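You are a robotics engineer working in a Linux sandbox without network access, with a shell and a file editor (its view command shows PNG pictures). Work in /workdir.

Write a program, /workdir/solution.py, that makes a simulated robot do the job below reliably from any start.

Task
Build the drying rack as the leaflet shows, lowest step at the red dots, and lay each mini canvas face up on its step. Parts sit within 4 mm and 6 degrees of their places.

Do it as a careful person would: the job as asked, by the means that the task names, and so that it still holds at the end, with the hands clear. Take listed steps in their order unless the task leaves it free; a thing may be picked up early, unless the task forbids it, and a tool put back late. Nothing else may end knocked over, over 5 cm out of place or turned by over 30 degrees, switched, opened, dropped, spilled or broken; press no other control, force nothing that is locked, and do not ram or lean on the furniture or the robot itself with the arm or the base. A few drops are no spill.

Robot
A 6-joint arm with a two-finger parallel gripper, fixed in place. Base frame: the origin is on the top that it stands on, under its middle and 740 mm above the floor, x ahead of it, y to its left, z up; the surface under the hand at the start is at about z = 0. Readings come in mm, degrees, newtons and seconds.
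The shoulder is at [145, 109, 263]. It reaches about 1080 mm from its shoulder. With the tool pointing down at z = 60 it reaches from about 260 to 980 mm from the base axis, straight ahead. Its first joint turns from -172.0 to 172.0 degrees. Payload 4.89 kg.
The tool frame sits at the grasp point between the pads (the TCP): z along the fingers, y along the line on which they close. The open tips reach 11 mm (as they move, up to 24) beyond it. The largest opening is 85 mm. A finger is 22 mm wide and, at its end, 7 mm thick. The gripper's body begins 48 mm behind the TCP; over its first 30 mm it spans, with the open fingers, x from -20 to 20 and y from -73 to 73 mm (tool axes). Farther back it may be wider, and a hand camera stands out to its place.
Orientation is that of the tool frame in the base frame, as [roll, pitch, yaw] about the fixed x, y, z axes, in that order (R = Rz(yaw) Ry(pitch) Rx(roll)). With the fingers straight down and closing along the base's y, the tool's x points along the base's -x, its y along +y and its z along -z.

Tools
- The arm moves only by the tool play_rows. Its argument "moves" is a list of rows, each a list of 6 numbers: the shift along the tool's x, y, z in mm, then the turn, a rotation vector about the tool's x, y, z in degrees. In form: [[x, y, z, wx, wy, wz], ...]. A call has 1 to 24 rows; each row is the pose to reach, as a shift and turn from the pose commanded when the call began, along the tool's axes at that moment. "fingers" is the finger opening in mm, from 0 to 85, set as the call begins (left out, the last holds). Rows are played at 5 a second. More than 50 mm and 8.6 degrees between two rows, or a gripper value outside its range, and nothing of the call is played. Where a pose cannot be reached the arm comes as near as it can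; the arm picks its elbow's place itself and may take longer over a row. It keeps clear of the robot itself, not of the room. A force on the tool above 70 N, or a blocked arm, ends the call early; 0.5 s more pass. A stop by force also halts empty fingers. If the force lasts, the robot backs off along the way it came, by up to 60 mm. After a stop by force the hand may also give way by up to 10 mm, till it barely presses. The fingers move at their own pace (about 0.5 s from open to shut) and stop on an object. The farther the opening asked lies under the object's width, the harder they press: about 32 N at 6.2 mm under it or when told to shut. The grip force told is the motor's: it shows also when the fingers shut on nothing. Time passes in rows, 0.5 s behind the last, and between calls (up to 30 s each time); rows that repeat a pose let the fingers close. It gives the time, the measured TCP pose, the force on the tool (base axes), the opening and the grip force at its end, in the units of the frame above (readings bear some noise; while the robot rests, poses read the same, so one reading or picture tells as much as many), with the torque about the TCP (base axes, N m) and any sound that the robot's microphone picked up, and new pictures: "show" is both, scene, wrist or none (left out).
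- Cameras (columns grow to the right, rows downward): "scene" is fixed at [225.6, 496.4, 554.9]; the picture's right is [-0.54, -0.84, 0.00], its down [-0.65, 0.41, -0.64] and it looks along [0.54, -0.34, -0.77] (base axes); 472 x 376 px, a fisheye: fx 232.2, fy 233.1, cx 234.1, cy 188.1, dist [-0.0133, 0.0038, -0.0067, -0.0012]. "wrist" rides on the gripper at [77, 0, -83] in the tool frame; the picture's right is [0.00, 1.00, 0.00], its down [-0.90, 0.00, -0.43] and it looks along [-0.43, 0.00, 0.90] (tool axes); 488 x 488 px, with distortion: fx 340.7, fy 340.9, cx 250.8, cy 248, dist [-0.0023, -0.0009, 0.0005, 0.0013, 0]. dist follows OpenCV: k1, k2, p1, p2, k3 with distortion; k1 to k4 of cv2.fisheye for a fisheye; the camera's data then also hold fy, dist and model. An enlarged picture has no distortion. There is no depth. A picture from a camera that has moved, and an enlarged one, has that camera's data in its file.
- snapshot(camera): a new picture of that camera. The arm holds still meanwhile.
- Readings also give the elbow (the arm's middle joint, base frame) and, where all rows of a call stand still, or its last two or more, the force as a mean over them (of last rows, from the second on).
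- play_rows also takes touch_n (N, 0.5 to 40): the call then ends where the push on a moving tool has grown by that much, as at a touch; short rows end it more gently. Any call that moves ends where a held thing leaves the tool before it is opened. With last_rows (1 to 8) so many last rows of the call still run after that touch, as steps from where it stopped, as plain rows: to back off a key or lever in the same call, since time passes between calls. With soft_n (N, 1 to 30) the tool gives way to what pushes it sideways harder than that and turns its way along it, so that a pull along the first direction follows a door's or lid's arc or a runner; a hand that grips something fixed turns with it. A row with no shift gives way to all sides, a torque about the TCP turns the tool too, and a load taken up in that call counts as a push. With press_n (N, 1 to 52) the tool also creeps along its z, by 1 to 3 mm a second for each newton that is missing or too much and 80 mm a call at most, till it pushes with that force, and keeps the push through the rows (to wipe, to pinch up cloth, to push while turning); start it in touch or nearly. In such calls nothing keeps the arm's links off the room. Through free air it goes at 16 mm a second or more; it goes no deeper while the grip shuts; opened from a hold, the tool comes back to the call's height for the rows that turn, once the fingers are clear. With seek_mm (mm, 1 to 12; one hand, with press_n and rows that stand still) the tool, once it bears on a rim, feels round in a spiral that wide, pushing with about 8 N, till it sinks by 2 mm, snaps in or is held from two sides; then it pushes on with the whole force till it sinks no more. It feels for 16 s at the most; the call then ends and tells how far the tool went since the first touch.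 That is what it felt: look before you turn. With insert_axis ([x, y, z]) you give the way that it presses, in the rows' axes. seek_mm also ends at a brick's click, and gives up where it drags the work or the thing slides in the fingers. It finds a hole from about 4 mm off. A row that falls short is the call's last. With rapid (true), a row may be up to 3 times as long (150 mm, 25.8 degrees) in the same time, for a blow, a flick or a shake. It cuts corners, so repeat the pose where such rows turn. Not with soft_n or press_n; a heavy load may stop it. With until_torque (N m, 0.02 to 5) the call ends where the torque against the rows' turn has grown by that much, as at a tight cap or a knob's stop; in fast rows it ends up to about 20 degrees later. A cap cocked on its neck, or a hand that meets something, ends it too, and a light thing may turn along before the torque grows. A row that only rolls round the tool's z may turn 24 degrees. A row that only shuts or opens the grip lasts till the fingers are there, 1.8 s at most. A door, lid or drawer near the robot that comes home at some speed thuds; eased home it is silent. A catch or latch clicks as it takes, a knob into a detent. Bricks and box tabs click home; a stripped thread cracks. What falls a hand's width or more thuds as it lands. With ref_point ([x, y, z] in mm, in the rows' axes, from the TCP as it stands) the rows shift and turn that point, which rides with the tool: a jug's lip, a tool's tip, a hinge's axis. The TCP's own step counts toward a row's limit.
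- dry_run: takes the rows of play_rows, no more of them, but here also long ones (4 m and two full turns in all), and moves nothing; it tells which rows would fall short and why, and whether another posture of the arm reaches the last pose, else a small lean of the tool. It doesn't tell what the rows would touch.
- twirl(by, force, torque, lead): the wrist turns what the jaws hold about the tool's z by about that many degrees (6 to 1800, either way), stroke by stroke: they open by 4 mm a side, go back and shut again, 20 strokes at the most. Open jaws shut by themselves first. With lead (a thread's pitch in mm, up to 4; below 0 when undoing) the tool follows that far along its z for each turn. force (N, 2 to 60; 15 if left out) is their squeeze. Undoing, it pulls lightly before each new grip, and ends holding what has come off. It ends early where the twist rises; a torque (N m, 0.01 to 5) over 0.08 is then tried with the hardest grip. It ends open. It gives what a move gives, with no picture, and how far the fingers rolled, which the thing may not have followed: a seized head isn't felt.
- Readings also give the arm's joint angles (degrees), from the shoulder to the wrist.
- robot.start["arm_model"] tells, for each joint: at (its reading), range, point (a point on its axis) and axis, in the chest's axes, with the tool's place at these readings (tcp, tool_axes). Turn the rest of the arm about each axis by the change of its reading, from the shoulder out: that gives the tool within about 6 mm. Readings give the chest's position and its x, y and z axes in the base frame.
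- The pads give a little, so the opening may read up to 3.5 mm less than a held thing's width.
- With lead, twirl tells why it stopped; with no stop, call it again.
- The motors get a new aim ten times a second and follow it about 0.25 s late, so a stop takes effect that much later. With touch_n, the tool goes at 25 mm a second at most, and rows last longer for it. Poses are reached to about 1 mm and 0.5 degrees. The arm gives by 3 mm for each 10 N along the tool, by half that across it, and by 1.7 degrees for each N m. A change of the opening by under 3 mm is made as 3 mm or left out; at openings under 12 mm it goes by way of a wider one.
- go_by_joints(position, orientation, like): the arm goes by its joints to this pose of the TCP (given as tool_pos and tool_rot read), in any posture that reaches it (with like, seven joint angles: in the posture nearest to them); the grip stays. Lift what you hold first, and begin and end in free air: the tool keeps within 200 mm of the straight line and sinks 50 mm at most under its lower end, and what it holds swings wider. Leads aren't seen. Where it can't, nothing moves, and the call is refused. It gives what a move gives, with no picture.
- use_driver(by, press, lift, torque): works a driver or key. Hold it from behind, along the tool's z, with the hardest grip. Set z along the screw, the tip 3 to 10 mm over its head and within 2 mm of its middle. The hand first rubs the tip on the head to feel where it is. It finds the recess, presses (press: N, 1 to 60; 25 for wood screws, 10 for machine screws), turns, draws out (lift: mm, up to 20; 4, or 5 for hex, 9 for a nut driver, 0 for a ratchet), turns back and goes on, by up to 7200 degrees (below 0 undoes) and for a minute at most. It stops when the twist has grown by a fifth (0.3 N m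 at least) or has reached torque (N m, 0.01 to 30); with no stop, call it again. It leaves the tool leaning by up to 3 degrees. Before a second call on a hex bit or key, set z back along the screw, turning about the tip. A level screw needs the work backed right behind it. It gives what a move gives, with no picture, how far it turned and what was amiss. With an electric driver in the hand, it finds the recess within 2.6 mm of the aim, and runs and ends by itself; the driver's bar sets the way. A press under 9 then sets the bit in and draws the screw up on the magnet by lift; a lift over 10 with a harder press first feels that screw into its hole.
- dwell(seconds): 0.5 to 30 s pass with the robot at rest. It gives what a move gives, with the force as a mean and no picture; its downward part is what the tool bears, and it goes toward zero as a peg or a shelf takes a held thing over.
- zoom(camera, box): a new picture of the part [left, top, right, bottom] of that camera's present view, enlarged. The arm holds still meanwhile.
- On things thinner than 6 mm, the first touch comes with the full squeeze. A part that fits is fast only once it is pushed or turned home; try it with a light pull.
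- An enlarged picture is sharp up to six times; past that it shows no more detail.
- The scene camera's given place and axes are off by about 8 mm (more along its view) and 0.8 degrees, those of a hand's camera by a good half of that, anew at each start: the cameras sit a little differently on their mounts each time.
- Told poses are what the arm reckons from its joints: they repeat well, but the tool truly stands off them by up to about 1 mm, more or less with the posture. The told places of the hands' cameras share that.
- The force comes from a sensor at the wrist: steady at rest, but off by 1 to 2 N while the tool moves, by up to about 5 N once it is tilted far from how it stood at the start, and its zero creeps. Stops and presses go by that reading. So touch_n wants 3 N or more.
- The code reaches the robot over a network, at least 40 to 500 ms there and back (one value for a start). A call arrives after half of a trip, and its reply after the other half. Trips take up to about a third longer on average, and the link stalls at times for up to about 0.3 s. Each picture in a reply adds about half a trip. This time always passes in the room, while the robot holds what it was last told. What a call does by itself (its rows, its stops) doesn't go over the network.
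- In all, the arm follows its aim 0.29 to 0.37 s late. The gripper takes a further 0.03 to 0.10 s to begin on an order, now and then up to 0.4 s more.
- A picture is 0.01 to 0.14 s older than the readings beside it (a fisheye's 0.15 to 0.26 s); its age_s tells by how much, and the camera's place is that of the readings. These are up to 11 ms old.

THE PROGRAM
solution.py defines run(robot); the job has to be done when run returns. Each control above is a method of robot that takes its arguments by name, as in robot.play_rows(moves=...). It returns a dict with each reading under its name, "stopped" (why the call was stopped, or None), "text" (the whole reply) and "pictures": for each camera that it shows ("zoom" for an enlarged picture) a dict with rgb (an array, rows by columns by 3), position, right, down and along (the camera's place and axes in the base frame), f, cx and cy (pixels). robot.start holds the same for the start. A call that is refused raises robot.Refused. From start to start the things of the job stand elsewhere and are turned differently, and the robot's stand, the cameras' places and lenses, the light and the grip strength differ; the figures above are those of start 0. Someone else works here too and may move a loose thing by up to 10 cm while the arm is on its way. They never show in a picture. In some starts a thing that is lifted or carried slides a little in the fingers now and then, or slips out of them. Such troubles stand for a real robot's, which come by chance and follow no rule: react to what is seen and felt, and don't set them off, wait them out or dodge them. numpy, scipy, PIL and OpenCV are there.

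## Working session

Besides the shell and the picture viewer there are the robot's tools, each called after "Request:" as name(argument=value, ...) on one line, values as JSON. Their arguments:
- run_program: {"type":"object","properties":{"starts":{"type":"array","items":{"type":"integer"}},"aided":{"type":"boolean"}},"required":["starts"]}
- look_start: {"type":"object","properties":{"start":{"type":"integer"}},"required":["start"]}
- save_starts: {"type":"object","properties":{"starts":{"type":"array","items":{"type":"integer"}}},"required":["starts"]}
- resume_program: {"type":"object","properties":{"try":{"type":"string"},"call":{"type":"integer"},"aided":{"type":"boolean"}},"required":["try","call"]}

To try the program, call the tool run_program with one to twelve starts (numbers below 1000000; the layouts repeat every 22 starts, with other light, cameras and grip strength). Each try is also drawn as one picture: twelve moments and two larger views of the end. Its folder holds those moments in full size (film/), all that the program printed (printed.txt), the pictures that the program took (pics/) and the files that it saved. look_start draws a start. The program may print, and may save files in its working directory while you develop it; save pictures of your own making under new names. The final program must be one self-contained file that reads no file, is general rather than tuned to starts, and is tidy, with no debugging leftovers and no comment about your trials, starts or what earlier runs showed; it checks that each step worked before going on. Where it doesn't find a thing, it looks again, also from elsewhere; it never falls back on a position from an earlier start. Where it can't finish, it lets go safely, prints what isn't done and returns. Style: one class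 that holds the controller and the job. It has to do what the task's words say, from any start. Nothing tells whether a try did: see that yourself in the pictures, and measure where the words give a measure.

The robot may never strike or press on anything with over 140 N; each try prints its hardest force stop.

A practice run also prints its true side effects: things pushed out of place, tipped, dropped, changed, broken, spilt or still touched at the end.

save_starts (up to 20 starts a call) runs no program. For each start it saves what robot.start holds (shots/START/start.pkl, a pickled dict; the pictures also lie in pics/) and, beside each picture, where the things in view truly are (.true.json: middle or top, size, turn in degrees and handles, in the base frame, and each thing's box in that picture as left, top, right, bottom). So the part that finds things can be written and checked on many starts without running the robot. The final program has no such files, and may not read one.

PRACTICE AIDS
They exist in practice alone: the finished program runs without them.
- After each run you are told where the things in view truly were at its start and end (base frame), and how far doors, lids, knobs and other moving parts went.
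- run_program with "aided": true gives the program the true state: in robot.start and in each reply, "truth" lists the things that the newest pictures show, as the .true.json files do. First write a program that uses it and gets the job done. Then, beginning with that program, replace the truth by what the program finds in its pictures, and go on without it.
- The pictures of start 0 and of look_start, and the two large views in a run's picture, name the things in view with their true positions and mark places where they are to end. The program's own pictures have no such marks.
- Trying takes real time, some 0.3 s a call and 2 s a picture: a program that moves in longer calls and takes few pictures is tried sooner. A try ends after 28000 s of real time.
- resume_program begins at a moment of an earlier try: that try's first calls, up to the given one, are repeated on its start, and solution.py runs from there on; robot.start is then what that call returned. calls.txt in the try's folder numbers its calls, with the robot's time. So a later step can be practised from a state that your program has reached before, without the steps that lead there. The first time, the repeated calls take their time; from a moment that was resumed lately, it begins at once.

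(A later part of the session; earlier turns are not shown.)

```bash
cd /workdir && sed -n 886,1300p solution.py
```

```text
ZOOM = [70, 15, 420, 365]
SURVEY = ((-68, 55), (-60, 0), (-20, 0), (20, 0), (60, 0), (72, -45))
BASE_VIEWS = ((0, 400, (0, 0), 0), (75, 400, (0, 0), 0), (-75, 400, (0, 0), 0),
              (0, 340, (20, 0), 80), (0, 340, (-20, 0), -80), (0, 340, (0, 20), 0))
TWO_SIDES, OTHER_SIDES = ((-12, -10), (12, 10)), ((20, -20), (-20, 10))
ALL_SIDES = ((-30, -10), (0, -40), (30, -10), (0, 30))
VIEW_TURNS = np.array(list(product(range(-40, 41, 10), range(-50, 31, 10), range(-180, 180, 30))))
BETWEEN_PADS = (1, 0, 1, 0, 1, 0)
LINK_RADII = (55, 55, 55, 45, 45, 45)
HAND_MARKS = ((0, 0, 0), (0, 0, -240), (80, 0, -96))
WELL_PLACED, STILL_PLACED = 2.4, 3.4
ROUTE_HEIGHTS = (110, 150, 190, 230, 270, 320, 380, 450, 520)
MOST_TRIES, LONGEST_SLIDE, TALLEST_PART = 14, 46, 160


class Trouble(Exception):
    """Something did not go as planned."""


class NoWay(Trouble):
    """The arm has no clear way to a pose."""


class NoGrip(Trouble):
    """There is no room for the hand at a part."""


class Unseen(Trouble):
    """A part cannot be found."""


def backed(poses, distance):
    """Tool poses drawn back in the plane of the fingers, as steeply upward as it allows."""
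    poses, across = np.array(poses), poses[..., :3, 1]
    poses[..., :3, 3] += distance * unit(UP - across * across[..., 2:])
    return poses


def misfit(kind, pose, goal):
    """How far a part's gauge points are from where they should be."""
    return min(norm(apply(pose - goal @ twin, kind.gauge), axis=1).max() for _, twin in kind.twins)


class Job:
    """The arm's controller and the job that it does."""

    def __init__(self, robot):
        self.robot, self.readings = robot, {}
        self.note(robot.start)
        self.aim = self.tool
        self.hub = np.add(robot.start["chest position"], robot.start["arm_model"]["point"][0])
        self.mount = inv(self.tool) @ camera_pose(robot.start["pictures"]["wrist"])
        self.cast, self.table, self.bare, self.base = 0.0, None, None, None
        self.walls, self.things, self.shunned = [], [], []
        self.held, self.hints, self.shaken, self.doubts = None, {}, False, 0
        self.steps = leaflet_steps()
        self.random = np.random.default_rng(0)

    # ------------------------------------------------------------ moving

    def note(self, reply):
        self.readings.update(reply)
        self.tool = shift(*self.readings["tool_pos"])
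        self.tool[:3, :3] = Rotation.from_euler("xyz", self.readings["tool_rot"], degrees=True).as_matrix()
        self.gap = float(np.clip(self.readings["finger_gap"], 0, 85))

    def play(self, poses, **options):
        """Moves through the poses and tells whether nothing stopped the arm."""
        start, stopped = self.aim, None
        for first in range(0, len(poses), 24):
            part = np.array(poses[first:first + 24])
            self.note(self.robot.play_rows(moves=untwist(inv(self.aim) @ part).tolist(), **options))
            self.aim, stopped = part[-1], self.readings["stopped"]
            if stopped:
                break
        if not stopped and apart(self.aim, self.tool)[0] > 1.5:
            self.note(self.robot.play_rows(moves=[[0] * 6] * 2))
        if stopped or apart(self.aim, self.tool)[0] > 1.5 or apart(self.aim, start)[0] > 100:
            self.aim = self.tool
        if self.held and self.gap < self.held.gaps[1] - 4.5:
            lost, self.held = self.held, None
            self.hints[lost.kind.name], self.shaken = (self.tool @ lost.grip)[:3, 3], True
            raise Trouble(f"the {lost.kind.name} slipped out")
        return not stopped

    def move(self, goal, step=34.0):
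        if not self.play(line(self.aim, goal, step)):
            raise Trouble(self.readings["stopped"])

    def feel(self, goal, force=5):
        """Moves slowly until something is touched and tells how far is left to go."""
        untouched = self.play(line(self.aim, goal, 1.6), touch_n=force)
        left = apart(self.tool, goal)[0]
        if untouched and left > 3:
            self.shunned.append(shift(z=40) @ goal)
        return left

    def fingers(self, opening):
        self.play([self.aim] * 3, fingers=opening)

    def load(self):
        """Points of the held part in the tool's frame."""
        return apply(self.held.grip, self.held.kind.edges(500 * UP).mean(1)[::2])

    def clearance(self, points, skip=None):
        """How far points are from the table, the walls and the known things."""
        free = np.minimum(points[..., 2], to_things(points, self.others(skip)))
        for corner, inward in self.walls:
            free = np.minimum(free, (points[..., :2] - corner) @ inward)
        return free

    def room(self, poses, gaps=None, skip=None):
        """For tool poses, the margins to the robot itself and to everything around it: those of the hand
        as it is, with its load, or else those of the bare hand as it shuts from one gap to another."""
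        load = self.load() if self.held and not gaps else np.zeros((0, 3))
        own, links = posture(poses, self.hub, load)
        centres, radii = hand_spheres(*(gaps or (self.gap, self.gap)))
        points = np.concatenate([apply(poses, np.vstack([centres, load])), links], -2)
        return np.array([own, (self.clearance(points, skip) - np.r_[radii, np.zeros(len(load)), LINK_RADII]).min(-1)])

    def swing_room(self, poses):
        """For tool poses, the margin that the far end of a held part would keep if it swung down in the fingers."""
        if not self.held:
            return np.full(len(poses), np.inf)
        pads, down, points = tip_reach(self.gap) * UP, -self.aim[2, :3], self.load()
        middle = apply(self.held.grip, skin(self.held.kind)[0]).mean(0) - pads
        leverage = np.cross(middle, down)[1]
        swing = np.clip(np.degrees(np.arctan2(leverage, middle[::2] @ down[::2])), -90, 90) * (abs(leverage) > 4)
        far = points[np.argsort(norm(points - pads, axis=1))[-6:]] - pads
        fan = pads + np.vstack([apply(turn("y", part * swing / 3), far) for part in (1, 2, 3)])
        return self.clearance(apply(poses, fan)).min(-1)

    def shun(self, poses):
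        """An extra cost for tool poses like those to which no way was found."""
        marks = apply(poses, HAND_MARKS)
        return sum(200 * np.exp(-(norm(marks - apply(pose, HAND_MARKS), axis=-1).max(-1) / 60) ** 2) for pose in self.shunned)

    def routes(self, goal):
        """Ways out, up, round and down to a pose, the short ones first. A load is drawn in before it is swung
        round, and while a part is missing all ways pass over the height that it may have."""
        ends = np.array([self.aim, goal])
        places = np.array([about_hub(end, self.hub) for end in ends])
        least = 0
        if sum(map(self.missing, PARTS)) > bool(self.held):
            least = TALLEST_PART - (self.load() @ self.aim[2, :3]).min() if self.held else TALLEST_PART + 25
        heights = {tuple(np.maximum(places[:, 2], max(height, least))) for height in ROUTE_HEIGHTS}
        drawn_in = min(places[1, 1] - places[0, 1], 0) if self.held else 0
        outward = list(product({0, 70, 150, -80, -170, drawn_in}, (0, 70, 150, -80, -170), [0]))
        outward += [(out, last, out) for out, last in product((70, 150), (0, 70))]
        for height, out, long_way in sorted(product(heights, outward, (False, True)), key=lambda way: (
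                sum(way[0]) + np.abs(np.subtract(way[1], (drawn_in, 0, 0))).sum() + 250 * way[2])):
            aside = moved_to(ends[0], places[0] + [0, out[2], 0], self.hub)
            up, over = moved_to(ends, np.c_[places[:, 0], places[:, 1] + out[:2], height], self.hub)
            legs = (line(ends[0], aside), line(aside, up), sweep(up, over, self.hub, long_way), line(over, goal))
            yield np.concatenate([leg for leg in legs if max(apart(leg[0], leg[-1])) > 1e-3] + [[goal]])

    def reachable(self, path):
        rows = untwist(inv(self.aim) @ path[np.linspace(0, len(path) - 1, min(len(path), 24)).round().astype(int)])
        for before, turned in zip(rows[:, 3:], rows[1:, 3:]):
            if norm(turned - before) > 180:
                turned -= 360 * unit(turned)
        try:
            return "would fall short" not in self.robot.dry_run(moves=rows.tolist())["text"]
        except self.robot.Refused:
            return False

    def clear_routes(self, goal):
        """The ways to a pose that keep well clear of everything, and after them those that nearly do."""
        def margins(poses):
            return np.vstack([self.room(poses), self.swing_room(poses)])

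        ends = np.array([self.aim, goal])
        at_ends, wanted = margins(ends), (15, 35 if self.held else 25, 30)

        def shortfall(path, most=wanted):
            away = norm(path[:, :3, 3] - ends[:, None, :3, 3], axis=-1)
            needed = (at_ends[..., None] - 2 + np.multiply.outer((0.05, 0.15, 0.15), away)).min(1)
            return (2, 1, 0.3) @ np.maximum(np.minimum(needed, np.c_[list(most)]) - margins(path), 0)

        tight = []
        for path in self.routes(goal):
            lack = norm(shortfall(path))
            if lack:
                tight.append((lack + 0.2 * len(path), path))
            else:
                yield path
        for rank, (_, path) in enumerate(sorted(tight, key=itemgetter(0))[:12]):
            path = bent(np.r_[ends[:1], path], shortfall, self.random)[1:] if rank < 5 else path
            if not shortfall(path, (4, 9, -np.inf)).any():
                yield path

    def travel(self, goal):
        path = next((path for path in islice(self.clear_routes(goal), 16) if self.reachable(path)), None)
        if path is None:
            self.shunned.append(goal)
            raise NoWay("there is no clear way")
        if not self.play(path):
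            raise Trouble(self.readings["stopped"])

    def raised(self, tool):
        """A tool pose raised until the load is clear even if it swings down, or as far as there is room for that."""
        heights = np.arange(0, 200, 10)
        column = twist(np.outer(heights, np.eye(6)[2])) @ tool
        margins = np.vstack([self.room(column), self.room(column, self.held.gaps)])
        within = np.minimum.accumulate((margins >= np.minimum(margins[:, :1] - 2, 10)).all(0))
        free = np.minimum(margins[1], self.swing_room(column))
        return column[np.argmax(np.where(within, np.minimum(free, 20) - heights / 20, -np.inf))]

    def haul(self, tool):
        """Takes the load straight up, and on to above a tool pose."""
        start = self.raised(self.aim)
        if apart(start, self.aim)[0] > 1:
            self.move(start, 20)
        self.travel(self.raised(shift(z=self.held.kind.lift) @ tool))

    # ------------------------------------------------------------ looking

    def look(self, zoom=False):
        reply = self.robot.zoom(camera="wrist", box=ZOOM) if zoom else self.robot.snapshot(camera="wrist")
        self.note(reply)
        view = make_view(reply["pictures"]["zoom" if zoom else "wrist"], self.tool, self.mount, self.gap)
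        view.colours = colours(view, self.cast)
        return view

    def look_at(self, target, distance, tilt, spin=0, earlier=()):
        """An enlarged view of a point, tilted and spun about as asked and not from where an earlier one was taken."""
        azimuth = about_hub(shift(*target), self.hub)[0]
        zeros = np.zeros((len(VIEW_TURNS), 5))
        cameras = (shift(*target) @ turn("z", azimuth) @ twist(np.c_[zeros[:, :3], VIEW_TURNS[:, :2], zeros[:, 0]])
                   @ twist(np.c_[zeros, VIEW_TURNS[:, 2]]) @ DOWN @ turn("z", 90) @ shift(z=-distance) @ turn("x", -10))
        poses = cameras @ inv(self.mount)
        costs = norm(VIEW_TURNS[:, :2] - tilt, axis=1) + abs((VIEW_TURNS[:, 2] - spin + 180) % 360 - 180) / 4
        costs += 3 * np.maximum([[25], [45]] - self.room(poses), 0).sum(0)
        costs += sum(60 * ramp(norm(cameras[:, :3, 3] - view.camera[:3, 3], axis=1), 110, 30) for view in earlier)
        sight = apply(self.mount, np.outer((0.35, 0.55, 0.75), distance * UP))
        costs += np.maximum(10 - posture(poses, self.hub, sight)[0], 0)
        for _ in range(5):
            with suppress(NoWay):
                self.travel(poses[np.argmin(costs + self.shun(poses))])
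                return self.look(zoom=True)
        raise NoWay("the place cannot be looked at")

    def look_round(self, target, distance, tilts=TWO_SIDES):
        views = []
        for tilt in tilts:
            views.append(self.look_at(target, distance, tilt, earlier=views))
        return views

    def survey(self, offset=0):
        """Views of the whole table from high up."""
        views = []
        for azimuth, spin in SURVEY[::1 if about_hub(self.aim, self.hub)[0] < 0 else -1]:
            for nearer in (0, 6, 12):
                with suppress(NoWay):
                    self.travel(shift(*self.hub[:2]) @ turn("z", azimuth + offset - nearer * np.sign(azimuth))
                                @ shift(360, 0, 600) @ turn("y", 3) @ DOWN @ turn("z", spin))
                    views.append(self.look())
                    break
        if not views:
            raise NoWay("the table cannot be looked over")
        return views

    def others(self, skip):
        return [thing for thing in self.things if thing is not skip]

    def solids(self, skip=None):
        return [(thing.pose, box) for thing in self.others(skip) for box in thing.kind.boxes]

    def find_rack(self, views, offset):
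        """Finds the table, the leaflet and the base, and measures the camera's place on the hand by the base."""
        self.cast = colour_cast(views)
        for view in views:
            view.colours = colours(view, self.cast)
        self.table, self.bare = table_top(views)
        self.walls = [(a, unit(b - a)[::-1] * [-1, 1]) for a, b in zip(self.table, np.roll(self.table, -1, 0))
                      if norm(b - a) > 300 and to_segment(self.hub[:2], a, b) > 300]
        self.things = [SimpleNamespace(kind=STAND, pose=np.eye(4))]
        bases = [pose for pose, score in search(views, BASE.marks, 0, self.table, self.solids(), 1, 2) if score > 0.9]
        if not bases:
            raise Trouble("the base is not to be seen")
        base = SimpleNamespace(kind=BASE, pose=fit(views, BASE, bases[0], (35, 35, 0, 0, 0, 6), self.solids())[0])
        self.things.append(base)
        for foot, _ in search(views, LEAFLET.marks, 0, self.table, self.solids(), 1, 3):
            sheet, _ = fit(views, LEAFLET, foot @ LEAFLET_SHEET, (25, 25, 0, 0, 0, 5), frame=foot)
            self.things.append(SimpleNamespace(kind=LEAFLET, pose=sheet))
        close = [self.look_at(apply(base.pose, [(0, aside + 3 * offset, BASE_TOP)])[0], distance, tilt, spin + 4 * offset)
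                 for aside, distance, tilt, spin in BASE_VIEWS]
        rim = apply(base.pose, BASE_OUTLINE.edges(UP).mean(1))
        far = [view for view in views if sample(view.free, project(view, rim)).mean() > 0.7]
        mount, pose, agreement = max((calibrate(close + far, self.mount, guess) for guess in (bases[0], base.pose)),
                                     key=lambda result: result[2].mean())
        for view in views + close:
            view.camera = view.tool @ mount
        dots = [share(close, "red", apply(pose @ turn("z", spin), BASE.marks[-1][2])) for spin in (0, 180)]
        if agreement.min() < max(0.8 * agreement.mean(), 0.4) or abs(pose[2, 3]) > 3 or abs(dots[0] - dots[1]) < 0.2:
            raise Trouble("the base or its red dots cannot be made out")
        self.mount, self.base = mount, base
        base.pose = pose @ turn("z", 180 * np.argmax(dots))

    def loose(self, kind):
        """The known parts of a kind that are not in their places."""
        return [thing for thing in self.things
                if thing.kind is kind and not any(step.thing is thing for step in self.steps)]

    def missing(self, kind):
        return sum(step.kind is kind and not step.thing for step in self.steps) - len(self.loose(kind))

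    def forget(self, thing):
        self.things = self.others(thing)

    def mislay(self, thing):
        """Forgets a part, but for the place where to look for it first."""
        self.forget(thing)
        self.hints[thing.kind.name] = thing.pose[:3, 3]

    def candidates(self, views, kind, count):
        """Level poses and colour scores for a kind of part, best first; nothing lies high where the table was bare."""
        found = [(pose, score) for height in kind.heights
                 for pose, score in search(views, kind.marks, height, self.table, self.solids(), count)
                 if height == min(kind.heights) or not self.bare_round(pose[:3, 3])]
        return sorted(found, key=itemgetter(1), reverse=True)

    def level_fits(self, views, kind, centre):
        """Poses and qualities of the parts of a kind that may stand near a point as they usually do;
        clear colours make up for faint edges."""
        fits = []
        for guess, score in self.candidates(views, kind, self.missing(kind) + 2):
            if score > 0.45 and norm(guess[:2, 3] - centre[:2]) < 130:
                pose, quality = fit(views, kind, guess, (12, 8, 0, 0, 0, 4), self.solids())
                fits.append((pose, quality + 0.08 * (score > 0.85) * ramp(quality, 0.5, 0.35)))
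        return fits

    def adopt(self, views, kind, fits):
        """Notes as many of the good fits as parts of the kind are missing."""
        for pose, quality in sorted(fits, key=itemgetter(1), reverse=True):
            known = [apart(thing.pose, pose)[0] for thing in self.things if thing.kind is kind]
            if quality > 0.4 and self.missing(kind) > 0 and min(known, default=99) > 15:
                self.things.append(SimpleNamespace(kind=kind, pose=self.right_way(views, kind, pose)))

    def inspect(self, kind, centre):
        views = self.look_round([*centre[:2], kind.boxes[0][5] + kind.heights[0]], 340)
        self.adopt(views, kind, self.level_fits(views, kind, centre))

    def recover(self, kind, far_views):
        """Finds a missing part, however it lies, from views that show it from afar."""
        count = self.missing(kind)
        clear = [pose for pose, score in self.candidates(far_views, kind, 1)[:1] if score > 0.85]
        for rough in clear + hunt([evidence(view, kind, self.things) for view in far_views], kind, self.table, 120)[:3]:
            centre = apply(rough, skin(kind)[0]).mean(0)
            views = self.look_round(centre, 350, ALL_SIDES)
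            clues = [evidence(view, kind, self.things) for view in views]
            fits = [free_fit(views, kind, self.right_way(views, kind, guess), self.things)
                    for guess in hunt(clues, kind, self.table, 12)[:3]]
            level = [(pose, quality + 0.06) for pose, quality in self.level_fits(views, kind, centre)]
            fits = [(self.right_way(views, kind, pose), quality) for pose, quality in fits + level]
            fits = [one for one in fits if plausible(clues, kind, one[0])] or [one for one in level if one[1] > 0.56]
            self.adopt(views, kind, sorted(fits, key=itemgetter(1))[-1:])
            if self.missing(kind) < count:
                return

    def right_way(self, views, kind, pose):
        """Of the poses in which a part has the same outline, the one that its colours speak for, or the most upright."""
        def likeness(cost, one):
            solids = [(one, box) for box in kind.boxes] + self.solids()
            return 0.01 * one[2, 2] - cost + sum(weight * share(views, colour, apply(one, points), solids, 0.15)
                                                 for weight, colour, points in kind.tells)

        return max(((cost, pose @ flip) for cost, flip in kind.flips), key=lambda way: likeness(*way))[1]

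    def find(self, kind, views):
        """Inspects the likeliest places in the survey's views until no part of the kind is missing."""
        places = [pose[:3, 3] for pose, _ in self.candidates(views, kind, self.missing(kind) + 2)]
        for _ in range(3):
            if self.missing(kind) <= 0 or not places:
                return
            group = [place for place in places[:len(kind.heights) * self.missing(kind)] if norm(place - places[0]) < 200]
            centre = np.mean(group, 0) if len(group) > 2 else places[0]
            self.inspect(kind, centre)
            places = [place for place in places if norm(place - centre) > 100]

    def nearest_loose(self, kind):
        """A part of the kind to take next; a missing one is sought where it was last seen, and then everywhere."""
        hint = self.hints.pop(kind.name, None)
        if self.missing(kind) > 0 and hint is not None:
            self.recover(kind, self.look_round([*hint[:2], 40], 450))
        if not self.loose(kind):
            views = self.survey(self.random.uniform(-6, 6))
            self.recover(kind, views)
            self.find(kind, views)
        if not self.loose(kind):
            raise Unseen(f"no {kind.name} is to be seen")
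        return min(self.loose(kind), key=lambda thing: apart(thing.pose, self.base.pose)[0])

    def check_base(self, views):
        """Follows the base, with the parts on it, if it has been moved."""
        base, solids = self.base, self.solids(self.base)
        pose, quality = refit(views, BASE_OUTLINE, base.pose, (4, 4, 0, 0, 0, 1.5), (15, 15, 0, 0, 0, 4), solids)
        if quality < 0.4:
            pose, _ = max((fit(views, BASE, base.pose @ shift(x, y), (30, 30, 0, 0, 0, 15), solids)
                           for x, y in product((0, -60, 60), repeat=2)), key=itemgetter(1))
            pose, quality = fit(views, BASE_OUTLINE, pose, (4, 4, 0, 0, 0, 1.5), solids)
        if quality > 0.45 and misfit(TRAY, pose, base.pose) > 1.2:
            motion = pose @ inv(base.pose)
            for thing in [base] + [step.thing for step in self.steps if step.thing]:
                thing.pose = motion @ thing.pose

    def sighting(self, step, views):
        """The pose of a step's part if the views show it at or near its place."""
        kind, solids = step.kind, self.solids()
        usual = np.minimum(kind.play, (2, 2, 0.7, 0.5, 0.4, 1))
        pose, quality = refit(views, kind, self.base.pose @ step.place, usual, kind.play, solids)
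        _, colour, points = kind.marks[0]
        if quality + 0.5 * share(views, colour, apply(pose, points), solids) > 0.64:
            return self.right_way(views, kind, further_along(views, kind, pose, solids))
```

```bash
cd /workdir && sed -n 1301,1700p solution.py
```

```text
        return None

    def review(self, steps, tolerance=STILL_PLACED):
        """Checks that the parts of these steps are in their places, and reopens the steps where two looks deny it."""
        centre = apply(self.base.pose, [(0, 0, 90)])[0]
        views = self.look_round(centre, 340)
        self.check_base(views)
        for step in steps:
            thing, goal = step.thing, self.base.pose @ step.place
            self.forget(thing)
            pose = self.sighting(step, views)
            if (pose is None or misfit(step.kind, pose, goal) > tolerance) and len(views) == len(TWO_SIDES):
                self.things.append(thing)
                views = views + self.look_round(centre, 310, OTHER_SIDES)
                self.forget(thing)
                pose = self.sighting(step, views)
            if pose is None:
                step.thing, self.hints[step.kind.name] = None, goal[:3, 3]
            else:
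                thing.pose = pose
                self.things.append(thing)
                step.thing = thing if misfit(step.kind, pose, goal) < tolerance else None

    # ------------------------------------------------------------ handling

    def grip_costs(self, thing, poses, grips, least=-0.5):
        """For poses of a part, how awkward each grip is there; infinite where the hand has not the least room."""
        kind = thing.kind
        tools = np.array(poses)[:, None] @ np.array([grip.hold for grip in grips])
        costs = np.full(tools.shape[:2], np.inf)
        for gaps in {grip.gaps for grip in grips}:
            usable = [grip.gaps == gaps for grip in grips] & (tools[..., 2, 2] < -0.3) & (abs(tools[..., 2, 1]) < 0.8)
            usable[usable] = (self.room(tools[usable], gaps, thing) > [[1], [least]]).all(0)
            way = np.array([backed(tools[usable], distance) for distance in (0, kind.hover, kind.hover + 30)]
                           + [shift(z=kind.lift + height) @ tools[usable] for height in (0, 80)])
            own, free = self.room(way, gaps, thing)
            awkward = (3 * np.maximum(18 - own[:-1].min(0), 0) + 6 * np.maximum(5 - free[:-1].min(0), 0)
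                       + 2 * np.clip(20 - free[-1], 0, 30) + self.shun(way[2]))
            costs[usable] = np.where((own[:-1].min(0) > 1) & (free[:-1].min(0) > least), awkward, np.inf)
        return costs

    def comes_free(self, thing, grip):
        """Whether a part can be raised in a grip without taking others along."""
        tool = thing.pose @ grip.hold
        way = np.array([backed(tool, distance) for distance in range(10, 130, 6)]) @ inv(tool) @ thing.pose
        loose = [other for other in self.others(thing) if other.kind is RAIL or other.kind in CANVASES]
        return to_things(apply(way, skin(thing.kind)[0]), loose).min() > -4

    def plan(self, thing, goal, chance):
        """The best grip for taking a part towards a goal, the pose to leave it in, and whether that is the goal;
        where no grip serves at both ends, the part is set down on the table on its way, once or twice."""
        kind = thing.kind
        plain = np.array([grip.cost for grip in kind.grips]) + chance * self.random.random(len(kind.grips))
        for least in (-0.5, -3):
            here = self.grip_costs(thing, [thing.pose], kind.grips, least)[0]
            here[[k for k in np.flatnonzero(np.isfinite(here)) if not self.comes_free(thing, kind.grips[k])]] = np.inf
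            if np.isfinite(here).any():
                break
        else:
            raise NoGrip(f"the {kind.name} cannot be gripped")
        poses = [goal @ twin for _, twin in kind.twins]
        onward = plain + self.grip_costs(thing, poses, kind.grips) + [[cost] for cost, _ in kind.twins]
        for stops in range(3):
            if np.isfinite(here + onward).any():
                pose, grip = np.unravel_index((here + onward).argmin(), onward.shape)
                return kind.grips[grip], poses[pose], stops == 0
            if stops == 0:
                poses, effort = self.free_spots(thing)
                between = self.grip_costs(thing, poses, kind.grips)
            onward = plain + between + (effort + (between + onward.min(0)).min(1))[:, None]
        raise NoGrip(f"the {kind.name} cannot be brought to its place")

    def free_places(self, thing):
        """Three places on the bare table, within easy reach and not far from a part, and their costs."""
        places = np.array([shift(*self.hub[:2]) @ turn("z", azimuth) @ shift(radius)
                           for azimuth, radius in product(range(-90, 91, 4), range(340, 701, 20))])
        points = places[:, :3, 3]
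        free = np.minimum(self.bare_round(points), to_things(points, self.others(thing)))
        costs = norm(points - thing.pose[:3, 3], axis=1) / 30 + np.maximum(150 - free, 0)
        for _ in range(3):
            best = costs.argmin()
            yield places[best], costs[best]
            costs[norm(points - points[best], axis=1) < 90] = np.inf

    def bare_round(self, points):
        """How far the table is bare around points."""
        return sample(self.bare, (points[..., 1::-1] - CORNER[::-1]) / CELL)

    def free_spots(self, thing):
        """Poses on the bare table in which a part can be set down, and their costs."""
        poses, efforts = [], []
        for (place, cost), spin, (k, rest) in product(self.free_places(thing), range(0, 360, 30), enumerate(thing.kind.rests)):
            poses.append(place @ turn("z", spin) @ rest)
            margin = self.bare_round(apply(poses[-1], thing.kind.edges(500 * UP).mean(1))).min()
            efforts.append(cost + 10 * max(25 - margin, 0) + 60 * (k > 0))
        return poses, np.array(efforts)

    def feel_grip(self, swing=0.5):
        """Looks how the held part sits between the fingers, in which it may well have swung by so many
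        degrees, and tells whether that is known; where the light is poor time and again, the last hold is trusted."""
        held, views = self.held, [self.look()]
        pads = self.tool @ shift(z=tip_reach(self.gap) - 6)
        guess, slid = self.tool @ held.grip, (held.kind.slides[0], 1.2, held.kind.slides[1], 0.3, 12, 0.6)
        pose, quality = refit(views, held.kind, guess, (1.5, 1.2, 1.2, 0.2, swing, 0.6), slid, frame=self.tool)
        if quality < 0.42:
            swung = max((fit(views, held.kind, pads @ turn("y", angle) @ inv(pads) @ guess, slid, frame=pads)
                         for angle in (-80, -60, -40, -20, 20, 40, 60, 80)), key=itemgetter(1))
            pose, quality = swung if swung[1] > max(quality + 0.1, 0.42) else (pose, quality)
        if quality > 0.35:
            held.grip = twist(untwist(inv(self.tool) @ pose @ inv(held.grip)) * BETWEEN_PADS) @ held.grip
            return True
        self.doubts += 1
        return self.doubts > 6

    def hand_fits(self, goal):
        """Whether there is room for the hand when the part, as it sits in the fingers now, is at a goal."""
        tool = goal @ inv(self.held.grip)
        return tool[2, 2] < -0.3 and (self.room(np.array([tool, backed(tool, 40)]), self.held.gaps) > -2).all()

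    def reach(self, thing, grip):
        """Brings the open fingers round a part, once a look from just above shows that it is still there."""
        kind = thing.kind
        self.fingers(grip.gaps[0])
        self.travel(backed(thing.pose @ grip.hold, kind.hover + 30))
        self.move(backed(thing.pose @ grip.hold, kind.hover), 8)
        views, solids = [self.look()], self.solids(thing)
        pose, quality = fit(views, kind, thing.pose, (2.7, 2.7, 0, 0, 0, 1.5), solids, shift(*thing.pose[:3, 3]))
        if quality < 0.35 or further_along(views, kind, pose, solids) is not pose:
            return False
        thing.pose = pose
        self.move(backed(pose @ grip.hold, kind.hover), 8)
        return self.feel(pose @ grip.hold) < 1.5

    def leave(self, thing):
        """Draws the hand back from a part that has to be looked for anew."""
        self.move(backed(self.aim, thing.kind.hover + 30), 10)
        self.mislay(thing)

    def pick(self, thing, grip):
        """Takes a part and lifts it."""
        kind, (opening, width) = thing.kind, grip.gaps
        if self.reach(thing, grip):
            self.fingers(width - 7)
            if abs(self.gap + 1.5 - width) < 3:
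                self.forget(thing)
                self.held = SimpleNamespace(kind=kind, grip=inv(grip.hold), gaps=grip.gaps,
                                            origin=thing.pose, taken=thing.pose @ grip.hold)
                self.move(backed(self.aim, kind.lift), 6)
                return
            self.fingers(opening)
        self.leave(thing)
        raise Trouble(f"the {kind.name} is not where it was")

    def nudge(self, thing, chance):
        """Turns a canvas that cannot be gripped towards where the hand has room; tells whether there was a way to."""
        starts, ends, _ = zip(*NUDGES)
        costs = sum(self.grip_costs(thing, [thing.pose], grips)[0] for grips in (starts, ends))
        if np.isinf(costs).all():
            return False
        start, end, clear = NUDGES[np.argmin(costs + [grip.cost + chance * self.random.random() for grip in starts])]
        if self.reach(thing, start):
            self.feel(thing.pose @ end.hold)
            self.move(self.aim @ inv(end.hold) @ clear.hold, 5)
        self.leave(thing)
        return True

    def seat(self, goal):
        """Lowers the held part until it bears, shifting it a little where it catches; tells whether it got down."""
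        kind = self.held.kind
        for x, y in ((0, 0), (0, 0), (1.3, 0), (-1.3, 0), (0, 1.2), (0, -1.2)):
            if not self.hand_fits(goal):
                break
            tool = goal @ shift(x, y) @ inv(self.held.grip)
            if apart(self.aim, tool)[1] > 4:
                self.move(shift(z=max(self.aim[2, 3] - tool[2, 3], kind.lift)) @ tool, 8)
            if self.play(line(self.aim, shift(z=kind.entry) @ tool, 12), touch_n=15):
                self.feel(shift(z=-5) @ tool)
            if -3.4 < self.tool[2, 3] - tool[2, 3] < kind.drop:
                return True
            self.move(shift(z=kind.lift) @ tool, 8)
            if not self.feel_grip(4):
                break
        return False

    def release(self):
        """Opens the fingers, draws the hand back and notes where the part was left."""
        held, self.held = self.held, None
        thing = SimpleNamespace(kind=held.kind, pose=self.tool @ held.grip)
        self.things.append(thing)
        self.fingers(held.gaps[0])
        self.move(backed(self.aim, held.kind.hover + 25), 10)
        return thing

    def carry(self, thing, grip, goal):
        """Takes a part to a goal, watching how it sits in the fingers."""
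        kind = thing.kind
        self.pick(thing, grip)
        if not self.feel_grip() or apart(inv(self.held.grip), grip.hold)[0] > kind.slack:
            raise Trouble(f"the {kind.name} slid in the fingers")
        self.haul(goal @ inv(self.held.grip))
        if not self.feel_grip() or not self.seat(goal):
            self.shaken = True
            raise Trouble(f"the {kind.name} does not go down in its place")
        return self.release()

    def put_back(self):
        """Returns the held part to where it came from, if it sits well enough in the fingers for that."""
        held = self.held
        if self.feel_grip() and self.hand_fits(held.origin):
            if apart(self.aim, backed(held.taken, held.kind.lift))[0] > 10:
                self.haul(held.origin @ inv(held.grip))
            if self.feel_grip() and self.seat(held.origin):
                self.release()

    def lay_down(self):
        """Lays the held part on the bare table, or a side where it stood; an end that hangs down is drawn out flat."""
        held, tool = self.held, self.held.taken
        points = apply(held.origin, skin(held.kind)[0])
        if held.kind is not SIDE:
            level = shift(*-points.mean(0)[:2], -points[:, 2].min()) @ held.taken
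            tools = np.array([place @ turn("z", spin) @ level for (place, _), spin in product(
                self.free_places(SimpleNamespace(pose=self.aim)), range(0, 360, 30))])
            room = np.minimum(self.room(np.array([shift(z=z) @ tools for z in (20, 180)]), held.gaps), 40).sum((0, 1))
            tool = tools[np.argmax(room - self.shun(shift(z=120) @ tools) - np.arange(len(tools)) // 12 * 10)]
        offsets = (apply(tool @ inv(held.taken), points) - tool[:3, 3]) * [1, 1, 0]
        heavy = unit(offsets.mean(0))
        reach = (offsets @ heavy).max()
        self.haul(tool)
        self.move(shift(z=self.aim[2, 3] - tool[2, 3]) @ tool, 8)
        angles = np.linspace(np.arcsin(min(self.feel(tool, 4) / reach, 1)), 0, 24)
        self.play([shift(*reach * (np.sin(angle) * UP - 1.1 * (np.cos(angle) - np.cos(angles[0])) * heavy)) @ tool
                   for angle in angles], touch_n=15)
        self.mislay(self.release())

    def set_down(self):
        """Lowers the held part onto whatever is under it."""
        self.feel(shift(z=-self.aim[2, 3]) @ self.aim)
        self.mislay(self.release())

    def let_go(self):
        """Frees the hand in the most careful way that works."""
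        for way in (self.put_back, self.lay_down, self.lay_down, self.set_down):
            with suppress(Trouble):
                if self.held:
                    way()

    # ------------------------------------------------------------ the job

    def exposed(self):
        """The steps that are done and whose parts nothing lies on."""
        return [step for step in self.steps if step.thing and not any(self.steps[k].thing for k in step.covers)]

    def next_step(self):
        """The first open step that is still worth a try and needs no step that is open."""
        blocked = set()
        for k, step in enumerate(self.steps):
            if not step.thing:
                if k not in blocked and step.tries < MOST_TRIES:
                    return step
                blocked.update(step.covers)
        return None

    def bring(self, thing, goal, chance):
        """Carries a part to a goal and returns it; where that takes a new grip, it is left on the way for now."""
        grip, place, final = self.plan(thing, goal, chance)
        thing = self.carry(thing, grip, place)
        if final:
            return thing
        self.mislay(thing)
        return None

    def dig_out(self, thing, step):
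        """Takes the rails and canvases near a fallen part back to where they lay, until it can follow them."""
        column = apply(np.array([shift(z=z) for z in range(0, 130, 6)]) @ thing.pose, skin(thing.kind)[0])
        while True:
            near = [(to_things(column, [other.thing]).min(), other) for other in self.exposed()
                    if other.kind is RAIL or other.kind in CANVASES]
            near = [other for distance, other in sorted(near, key=itemgetter(0)) if distance < 60]
            for other in near:
                with suppress(NoGrip):
                    plan = self.plan(other.thing, other.home, 0)
                    taken, other.thing = other.thing, None
                    self.carry(taken, *plan[:2])
                    break
            else:
                self.mislay(thing)
                raise NoGrip(f"the {thing.kind.name} cannot be gripped")
            with suppress(NoGrip):
                self.bring(thing, step.home, 0)
                return

    def do(self, step):
        """Brings a part to the step's place, or nearer to it; after a mishap the rack is looked over first."""
        thing, goal = self.nearest_loose(step.kind), self.base.pose @ step.place
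        if misfit(step.kind, thing.pose, goal) < WELL_PLACED:
            step.thing = thing
            return
        if self.shaken:
            clear = [other for other in self.exposed()
                     if to_things(apply(other.thing.pose, skin(other.kind)[0]), [thing]).min() > 35]
            self.shaken = len(clear) < len(self.exposed())
            self.review(clear)
            if self.next_step() is not step:
                return
        if step.home is None or thing.pose[2, 3] < 15 and thing.pose[2, 2] > 0.9995:
            step.home = thing.pose
        try:
            step.thing = self.bring(thing, goal, 8 * step.tries)
        except NoGrip:
            if step.kind not in CANVASES or not self.nudge(thing, 8 * step.tries):
                self.dig_out(thing, step)
        if step.thing:
            self.review([step], WELL_PLACED if step.tries < 3 else STILL_PLACED)

    def slide_needed(self):
        """How far the base has to slide back for the rack to be clear of the robot's own stand."""
        corners = np.vstack([apply(step.place, step.kind.edges(500 * UP).reshape(-1, 3)) for step in self.steps])
        for distance in range(LONGEST_SLIDE):
            if to_box(apply(self.base.pose @ shift(distance), corners), PLATE[:4] + (0, 300)).min() > 2:
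                return distance
        return LONGEST_SLIDE

    def slide_base(self, distance):
        """Draws the base straight back with the pad of one finger at the inside of its rear rim, just clear of its top."""
        opening, slack, back = 22, 5, self.base.pose[:3, 0]
        tools = np.array([self.base.pose @ shift(109, 0, BASE_TOP) @ turn("z", spin) @ DOWN
                          @ shift(z=-tip_reach(opening)) for spin in (90, -90)])
        self.fingers(opening)
        above = shift(z=40) @ tools
        tool = tools[np.argmax(np.minimum(self.room(above), 60).sum(0) - self.shun(above))]
        self.travel(shift(z=40) @ tool)
        self.move(shift(z=12) @ tool, 8)
        if self.feel(shift(z=-3) @ tool) < 5.5:
            start = shift(z=self.tool[2, 3] - tool[2, 3] + 1.8) @ tool
            self.move(start)
            self.feel(shift(*back * (slack + distance + 1.5)) @ start, 30)
            self.base.pose = self.base.pose @ shift(max(back @ (self.tool - start)[:3, 3] - slack - 0.5, 0))
            self.move(shift(*back * -slack) @ self.aim, 3)
        self.move(shift(z=50) @ self.aim, 10)
        self.review([])

    def prepare(self):
        """Finds the base and the parts, from other places if the first look is not enough."""
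        self.move(shift(z=max(380 - self.aim[2, 3], 0)) @ self.aim)
        for offset in (0, 6, -6):
            try:
                views = self.survey(offset)
                self.find_rack(views, offset)
                break
            except Trouble as trouble:
                print("Looking round:", trouble)
        else:
            raise Trouble("the base is not to be found")
        for kind in PARTS:
            with suppress(Trouble):
                self.find(kind, views)

    def make_room(self):
        start = self.base.pose
        for _ in range(6):
            distance = self.slide_needed()
            if distance:
                with suppress(Trouble):
                    self.slide_base(min(distance + 2, max(LONGEST_SLIDE - apart(start, self.base.pose)[0], 0)))

    def build(self):
        told = None
        while step := self.next_step():
            effort = 1
            try:
                self.do(step)
                if not self.next_step() or self.next_step().kind is CANVASES[0] and step.kind is RAIL:
                    self.review(self.exposed())
            except Trouble as trouble:
                if str(trouble) != told:
                    told = str(trouble)
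                    print(f"Taking up the {step.kind.name} again: {told}")
                effort = {NoWay: 0.4, NoGrip: 4, Unseen: 3}.get(type(trouble), 1)
                self.let_go()
            step.tries += effort

    def run(self):
        try:
            self.prepare()
            self.make_room()
            self.build()
        except (Trouble, self.robot.Refused) as trouble:
            print("Giving up:", trouble)
            self.let_go()
        undone = [step.kind.name for step in self.steps if not step.thing]
        print("Not in place: " + ", ".join(undone) if undone else "The rack is built and the canvases lie on it.")


def run(robot):
    Job(robot).run()
```

```bash
cd /workdir && python3 - <<'E'
import ast,re,collections
src=open('solution.py').read()
t=ast.parse(src)
defs=[n.name for n in ast.walk(t) if isinstance(n,(ast.FunctionDef,ast.ClassDef))]
for n in t.body:
    if isinstance(n,ast.Assign):
        for x in ast.walk(n.targets[0]):
            if isinstance(x,ast.Name): defs.append(x.id)
    if isinstance(n,(ast.Import,ast.ImportFrom)):
        defs+= [a.asname or a.name for a in n.names]
for d in defs:
    if len(re.findall(r'\b'+d+r'\b',src))<2: print('unused',d)
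for f in ast.walk(t):
    if isinstance(f,ast.FunctionDef):
        st={x.id for x in ast.walk(f) if isinstance(x,ast.Name) and isinstance(x.ctx,ast.Store)}|{a.arg for a in f.args.args}
        ld={x.id for x in ast.walk(f) if isinstance(x,ast.Name) and isinstance(x.ctx,ast.Load)}
        u={s for s in st-ld if not s.startswith('_')}
        if u: print(f.name,u)
print(max(map(len,src.splitlines())), [(i+1,len(l)) for i,l in enumerate(src.splitlines()) if len(l)>125])
print([w for w in ('truth','open(','pickle','import os') if w in src])
E
md5sum solution.py; cp solution.py /tmp/final_a.py
```

```text
unused heading
unused __init__
128 [(159, 126), (433, 126), (636, 128), (1022, 126), (1392, 127)]
[]
775a28b6f47adba7f44329dcea71b514  solution.py
```

Request:
run_program(starts=[20,21,101,102,103,104], aided=false)

```text
start 20: the program ran to its end; ended at 862 s after 409 calls; force stops 0; side effects: none; picture: runs/054_start20/film.png
truly, at the start (base frame, mm): drip tray middle [450.0, -61.0, 15.0], turned -47.0 degrees; stepped side middle [168.0, 281.0, 72.0], turned -48.0 degrees; stepped side middle [198.0, 248.0, 72.0], turned -48.0 degrees; wooden rail middle [43.0, 381.0, 14.0], turned -49.0 degrees; wooden rail middle [70.0, 405.0, 14.0], turned -49.0 degrees; wooden rail middle [97.0, 428.0, 14.0], turned -49.0 degrees; wooden rail middle [124.0, 452.0, 14.0], turned -49.0 degrees; wooden rail middle [151.0, 476.0, 14.0], turned -49.0 degrees; wooden rail middle [178.0, 500.0, 14.0], turned -49.0 degrees; green mini canvas middle [640.0, -170.0, 9.0], turned -60.0 degrees; magenta mini canvas middle [696.0, -83.0, 9.0], turned -37.0 degrees; violet mini canvas middle [386.0, -277.0, 9.0], turned -8.0 degrees; leaflet middle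 [555.0, 244.0, 133.0], turned -49.0 degrees; oak base middle [313.0, 125.0, 18.0], turned -45.0 degrees
truly, at the end (base frame, mm): drip tray middle [313.0, 125.0, 44.0], turned 135.0 degrees; stepped side middle [251.0, 188.0, 77.0], turned -45.0 degrees; stepped side middle [376.0, 63.0, 77.0], turned -45.0 degrees; wooden rail middle [274.0, 86.0, 77.0], turned 135.0 degrees; wooden rail middle [252.0, 63.0, 77.0], turned 135.0 degrees; wooden rail middle [302.0, 114.0, 107.0], turned -45.0 degrees; wooden rail middle [325.0, 137.0, 107.0], turned 135.0 degrees; wooden rail middle [352.0, 165.0, 137.0], turned -45.0 degrees; wooden rail middle [376.0, 188.0, 137.0], turned 135.0 degrees; green mini canvas middle [263.0, 73.0, 91.0], turned -45.0 degrees; magenta mini canvas middle [313.0, 126.0, 121.0], turned -45.0 degrees; violet mini canvas middle [365.0, 177.0, 151.0], turned -45.0 degrees; leaflet middle [555.0, 244.0, 133.0], turned -49.0 degrees; oak base middle [313.0, 125.0, 18.0], turned -45.0 degrees; side stand middle [183.0, 265.0, 13.0], turned -48.0 degrees
The rack is built and the canvases lie on it.

start 21: the program ran to its end; ended at 1278 s after 552 calls; force stops 0; side effects: none; picture: runs/054_start21/film.png
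truly, at the start (base frame, mm): drip tray middle [276.0, -354.0, 15.0], turned -93.0 degrees; stepped side middle [331.0, 87.0, 72.0], turned -87.0 degrees; stepped side middle [333.0, 42.0, 72.0], turned -87.0 degrees; wooden rail middle [207.0, 276.0, 14.0], turned -89.0 degrees; wooden rail middle [243.0, 277.0, 14.0], turned -89.0 degrees; wooden rail middle [279.0, 278.0, 14.0], turned -89.0 degrees; wooden rail middle [315.0, 279.0, 14.0], turned -89.0 degrees; wooden rail middle [351.0, 280.0, 14.0], turned -89.0 degrees; wooden rail middle [387.0, 281.0, 14.0], turned -89.0 degrees; green mini canvas middle [304.0, -577.0, 9.0], turned -86.0 degrees; magenta mini canvas middle [433.0, -536.0, 9.0], turned 56.0 degrees; violet mini canvas middle [171.0, -556.0, 9.0], turned 84.0 degrees; leaflet middle [568.0, -148.0, 133.0], turned -94.0 degrees
truly, at the end (base frame, mm): drip tray middle [309.0, -133.0, 44.0], turned -90.0 degrees; stepped side middle [311.0, -45.0, 77.0], turned -90.0 degrees; stepped side middle [311.0, -221.0, 77.0], turned -90.0 degrees; wooden rail middle [367.0, -133.0, 137.0], turned 90.0 degrees; wooden rail middle [295.0, -133.0, 107.0], turned 90.0 degrees; wooden rail middle [255.0, -133.0, 77.0], turned 90.0 degrees; wooden rail middle [223.0, -133.0, 77.0], turned 90.0 degrees; wooden rail middle [398.0, -132.0, 137.0], turned 90.0 degrees; wooden rail middle [326.0, -133.0, 107.0], turned 90.0 degrees; green mini canvas middle [238.0, -133.0, 91.0], turned -90.0 degrees; magenta mini canvas middle [311.0, -133.0, 121.0], turned -90.0 degrees; violet mini canvas middle [382.0, -133.0, 151.0], turned -90.0 degrees; leaflet middle [568.0, -148.0, 133.0], turned -94.0 degrees; oak base middle [310.0, -133.0, 18.0], turned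 -90.0 degrees; side stand middle [332.0, 64.0, 13.0], turned -87.0 degrees
Taking up the rail again: the rail does not go down in its place
Taking up the magenta canvas again: the magenta canvas slipped out
Taking up the violet canvas again: the violet canvas slipped out
The rack is built and the canvases lie on it.

start 101: the program ran to its end; ended at 786 s after 403 calls; force stops 0; side effects: none; picture: runs/054_start101/film.png
truly, at the start (base frame, mm): drip tray middle [304.0, -149.0, 15.0], turned -85.0 degrees; stepped side middle [300.0, 284.0, 72.0], turned -91.0 degrees; stepped side middle [299.0, 239.0, 72.0], turned -91.0 degrees; wooden rail middle [209.0, 461.0, 14.0], turned -80.0 degrees; wooden rail middle [244.0, 467.0, 14.0], turned -80.0 degrees; wooden rail middle [280.0, 473.0, 14.0], turned -80.0 degrees; wooden rail middle [315.0, 479.0, 14.0], turned -80.0 degrees; wooden rail middle [351.0, 485.0, 14.0], turned -80.0 degrees; wooden rail middle [386.0, 491.0, 14.0], turned -80.0 degrees; green mini canvas middle [361.0, -368.0, 9.0], turned -91.0 degrees; magenta mini canvas middle [577.0, -321.0, 9.0], turned 158.0 degrees; violet mini canvas middle [203.0, -368.0, 9.0], turned 33.0 degrees; leaflet middle [559.0, 61.0, 133.0], turned -91.0 degrees; oak base middle [310.0, 67.0, 18.0], turned -90.0 degrees
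truly, at the end (base frame, mm): drip tray middle [310.0, 68.0, 44.0], turned -91.0 degrees; stepped side middle [310.0, 155.0, 77.0], turned -90.0 degrees; stepped side middle [310.0, -21.0, 77.0], turned -90.0 degrees; wooden rail middle [254.0, 68.0, 77.0], turned 90.0 degrees; wooden rail middle [222.0, 68.0, 77.0], turned 90.0 degrees; wooden rail middle [294.0, 68.0, 107.0], turned 90.0 degrees; wooden rail middle [326.0, 68.0, 107.0], turned 90.0 degrees; wooden rail middle [366.0, 68.0, 137.0], turned -90.0 degrees; wooden rail middle [398.0, 68.0, 137.0], turned 90.0 degrees; green mini canvas middle [239.0, 68.0, 91.0], turned -90.0 degrees; magenta mini canvas middle [310.0, 67.0, 121.0], turned -90.0 degrees; violet mini canvas middle [381.0, 68.0, 151.0], turned -90.0 degrees; leaflet middle [559.0, 61.0, 133.0], turned -91.0 degrees; oak base middle [310.0, 67.0, 18.0], turned -90.0 degrees; side stand middle [299.0, 261.0, 13.0], turned -91.0 degrees
The rack is built and the canvases lie on it.

start 102: the program ran to its end; ended at 1298 s after 620 calls; force stops 0; side effects: none; picture: runs/054_start102/film.png
truly, at the start (base frame, mm): drip tray middle [358.0, -157.0, 15.0], turned 100.0 degrees; stepped side middle [323.0, 281.0, 72.0], turned -103.0 degrees; stepped side middle [313.0, 237.0, 72.0], turned -103.0 degrees; wooden rail middle [185.0, 525.0, 14.0], turned -122.0 degrees; wooden rail middle [216.0, 506.0, 14.0], turned -122.0 degrees; wooden rail middle [246.0, 487.0, 14.0], turned -122.0 degrees; wooden rail middle [277.0, 468.0, 14.0], turned -122.0 degrees; wooden rail middle [307.0, 449.0, 14.0], turned -122.0 degrees; wooden rail middle [338.0, 430.0, 14.0], turned -122.0 degrees; green mini canvas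 middle [328.0, -414.0, 9.0], turned -101.0 degrees; magenta mini canvas middle [459.0, -357.0, 9.0], turned 110.0 degrees; violet mini canvas middle [98.0, -307.0, 9.0], turned -131.0 degrees; leaflet middle [584.0, 7.0, 133.0], turned -90.0 degrees; oak base middle [310.0, 67.0, 18.0], turned -90.0 degrees
truly, at the end (base frame, mm): drip tray middle [313.0, 67.0, 44.0], turned 90.0 degrees; stepped side middle [311.0, 155.0, 77.0], turned -90.0 degrees; stepped side middle [310.0, -21.0, 77.0], turned -90.0 degrees; wooden rail middle [398.0, 66.0, 137.0], turned 90.0 degrees; wooden rail middle [366.0, 67.0, 137.0], turned 90.0 degrees; wooden rail middle [326.0, 67.0, 107.0], turned 90.0 degrees; wooden rail middle [294.0, 67.0, 107.0], turned 90.0 degrees; wooden rail middle [254.0, 67.0, 77.0], turned 90.0 degrees; wooden rail middle [223.0, 67.0, 77.0], turned -90.0 degrees; green mini canvas middle [238.0, 67.0, 91.0], turned -90.0 degrees; magenta mini canvas middle [310.0, 67.0, 121.0], turned -90.0 degrees; violet mini canvas middle [383.0, 66.0, 151.0], turned -90.0 degrees; leaflet middle [584.0, 7.0, 133.0], turned -90.0 degrees; oak base middle [310.0, 67.0, 18.0], turned -90.0 degrees; side stand middle [318.0, 259.0, 13.0], turned -103.0 degrees
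Taking up the tray again: the tray slipped out
Taking up the tray again: the tray does not go down in its place
Taking up the rail again: the rail does not go down in its place
Taking up the violet canvas again: the violet canvas slipped out
The rack is built and the canvases lie on it.

start 103: the program ran to its end; ended at 986 s after 484 calls; force stops 0; side effects: none; picture: runs/054_start103/film.png
truly, at the start (base frame, mm): drip tray middle [458.0, -53.0, 15.0], turned -38.0 degrees; stepped side middle [177.0, 302.0, 72.0], turned -52.0 degrees; stepped side middle [204.0, 267.0, 72.0], turned -52.0 degrees; wooden rail middle [-3.0, 403.0, 14.0], turned -64.0 degrees; wooden rail middle [29.0, 419.0, 14.0], turned -64.0 degrees; wooden rail middle [61.0, 434.0, 14.0], turned -64.0 degrees; wooden rail middle [94.0, 450.0, 14.0], turned -64.0 degrees; wooden rail middle [126.0, 466.0, 14.0], turned -64.0 degrees; wooden rail middle [159.0, 482.0, 14.0], turned -64.0 degrees; green mini canvas middle [628.0, -152.0, 9.0], turned -42.0 degrees; magenta mini canvas middle [698.0, 34.0, 9.0], turned -82.0 degrees; violet mini canvas middle [501.0, -327.0, 9.0], turned 173.0 degrees; leaflet middle [511.0, 299.0, 133.0], turned -42.0 degrees; oak base middle [313.0, 125.0, 18.0], turned -45.0 degrees; side stand middle [191.0, 285.0, 13.0], turned -52.0 degrees
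truly, at the end (base frame, mm): drip tray middle [312.0, 125.0, 44.0], turned 135.0 degrees; stepped side middle [251.0, 187.0, 77.0], turned -45.0 degrees; stepped side middle [376.0, 63.0, 77.0], turned -45.0 degrees; wooden rail middle [375.0, 188.0, 137.0], turned 135.0 degrees; wooden rail middle [353.0, 165.0, 137.0], turned 135.0 degrees; wooden rail middle [324.0, 137.0, 107.0], turned 135.0 degrees; wooden rail middle [302.0, 114.0, 107.0], turned 135.0 degrees; wooden rail middle [274.0, 86.0, 77.0], turned 135.0 degrees; wooden rail middle [251.0, 64.0, 77.0], turned 135.0 degrees; green mini canvas middle [262.0, 74.0, 91.0], turned -45.0 degrees; magenta mini canvas middle [313.0, 125.0, 121.0], turned -45.0 degrees; violet mini canvas middle [364.0, 176.0, 151.0], turned -45.0 degrees; leaflet middle [511.0, 299.0, 133.0], turned -42.0 degrees; oak base middle [313.0, 125.0, 18.0], turned -45.0 degrees; side stand middle [191.0, 285.0, 13.0], turned -52.0 degrees
Taking up the violet canvas again: the violet canvas slipped out
The rack is built and the canvases lie on it.

start 104: the program ran to its end; ended at 1087 s after 482 calls; force stops 0; side effects: none; picture: runs/054_start104/film.png
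truly, at the start (base frame, mm): drip tray middle [344.0, -148.0, 15.0], turned -91.0 degrees; stepped side middle [319.0, 293.0, 72.0], turned -91.0 degrees; stepped side middle [318.0, 248.0, 72.0], turned -91.0 degrees; wooden rail middle [241.0, 440.0, 14.0], turned -71.0 degrees; wooden rail middle [275.0, 452.0, 14.0], turned -71.0 degrees; wooden rail middle [310.0, 464.0, 14.0], turned -71.0 degrees; wooden rail middle [344.0, 475.0, 14.0], turned -71.0 degrees; wooden rail middle [378.0, 487.0, 14.0], turned -71.0 degrees; wooden rail middle [412.0, 498.0, 14.0], turned -71.0 degrees; green mini canvas middle [325.0, -368.0, 9.0], turned -90.0 degrees; magenta mini canvas middle [502.0, -397.0, 9.0], turned 70.0 degrees; violet mini canvas middle [144.0, -310.0, 9.0], turned -21.0 degrees; leaflet middle [575.0, -26.0, 133.0], turned -91.0 degrees; oak base middle [310.0, 67.0, 18.0], turned -90.0 degrees; side stand middle [318.0, 270.0, 13.0], turned -91.0 degrees
truly, at the end (base frame, mm): drip tray middle [311.0, 66.0, 44.0], turned -90.0 degrees; stepped side middle [311.0, 155.0, 77.0], turned -90.0 degrees; stepped side middle [310.0, -21.0, 77.0], turned -90.0 degrees; wooden rail middle [223.0, 68.0, 77.0], turned 90.0 degrees; wooden rail middle [255.0, 67.0, 77.0], turned 90.0 degrees; wooden rail middle [294.0, 67.0, 107.0], turned 90.0 degrees; wooden rail middle [326.0, 66.0, 107.0], turned 90.0 degrees; wooden rail middle [367.0, 66.0, 137.0], turned 90.0 degrees; wooden rail middle [399.0, 65.0, 137.0], turned 90.0 degrees; green mini canvas middle [238.0, 66.0, 91.0], turned -90.0 degrees; magenta mini canvas middle [311.0, 68.0, 121.0], turned -90.0 degrees; violet mini canvas middle [382.0, 65.0, 151.0], turned -90.0 degrees; leaflet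 middle [575.0, -26.0, 133.0], turned -91.0 degrees; oak base middle [310.0, 67.0, 18.0], turned -90.0 degrees; side stand middle [318.0, 270.0, 13.0], turned -91.0 degrees
The rack is built and the canvases lie on it.
```

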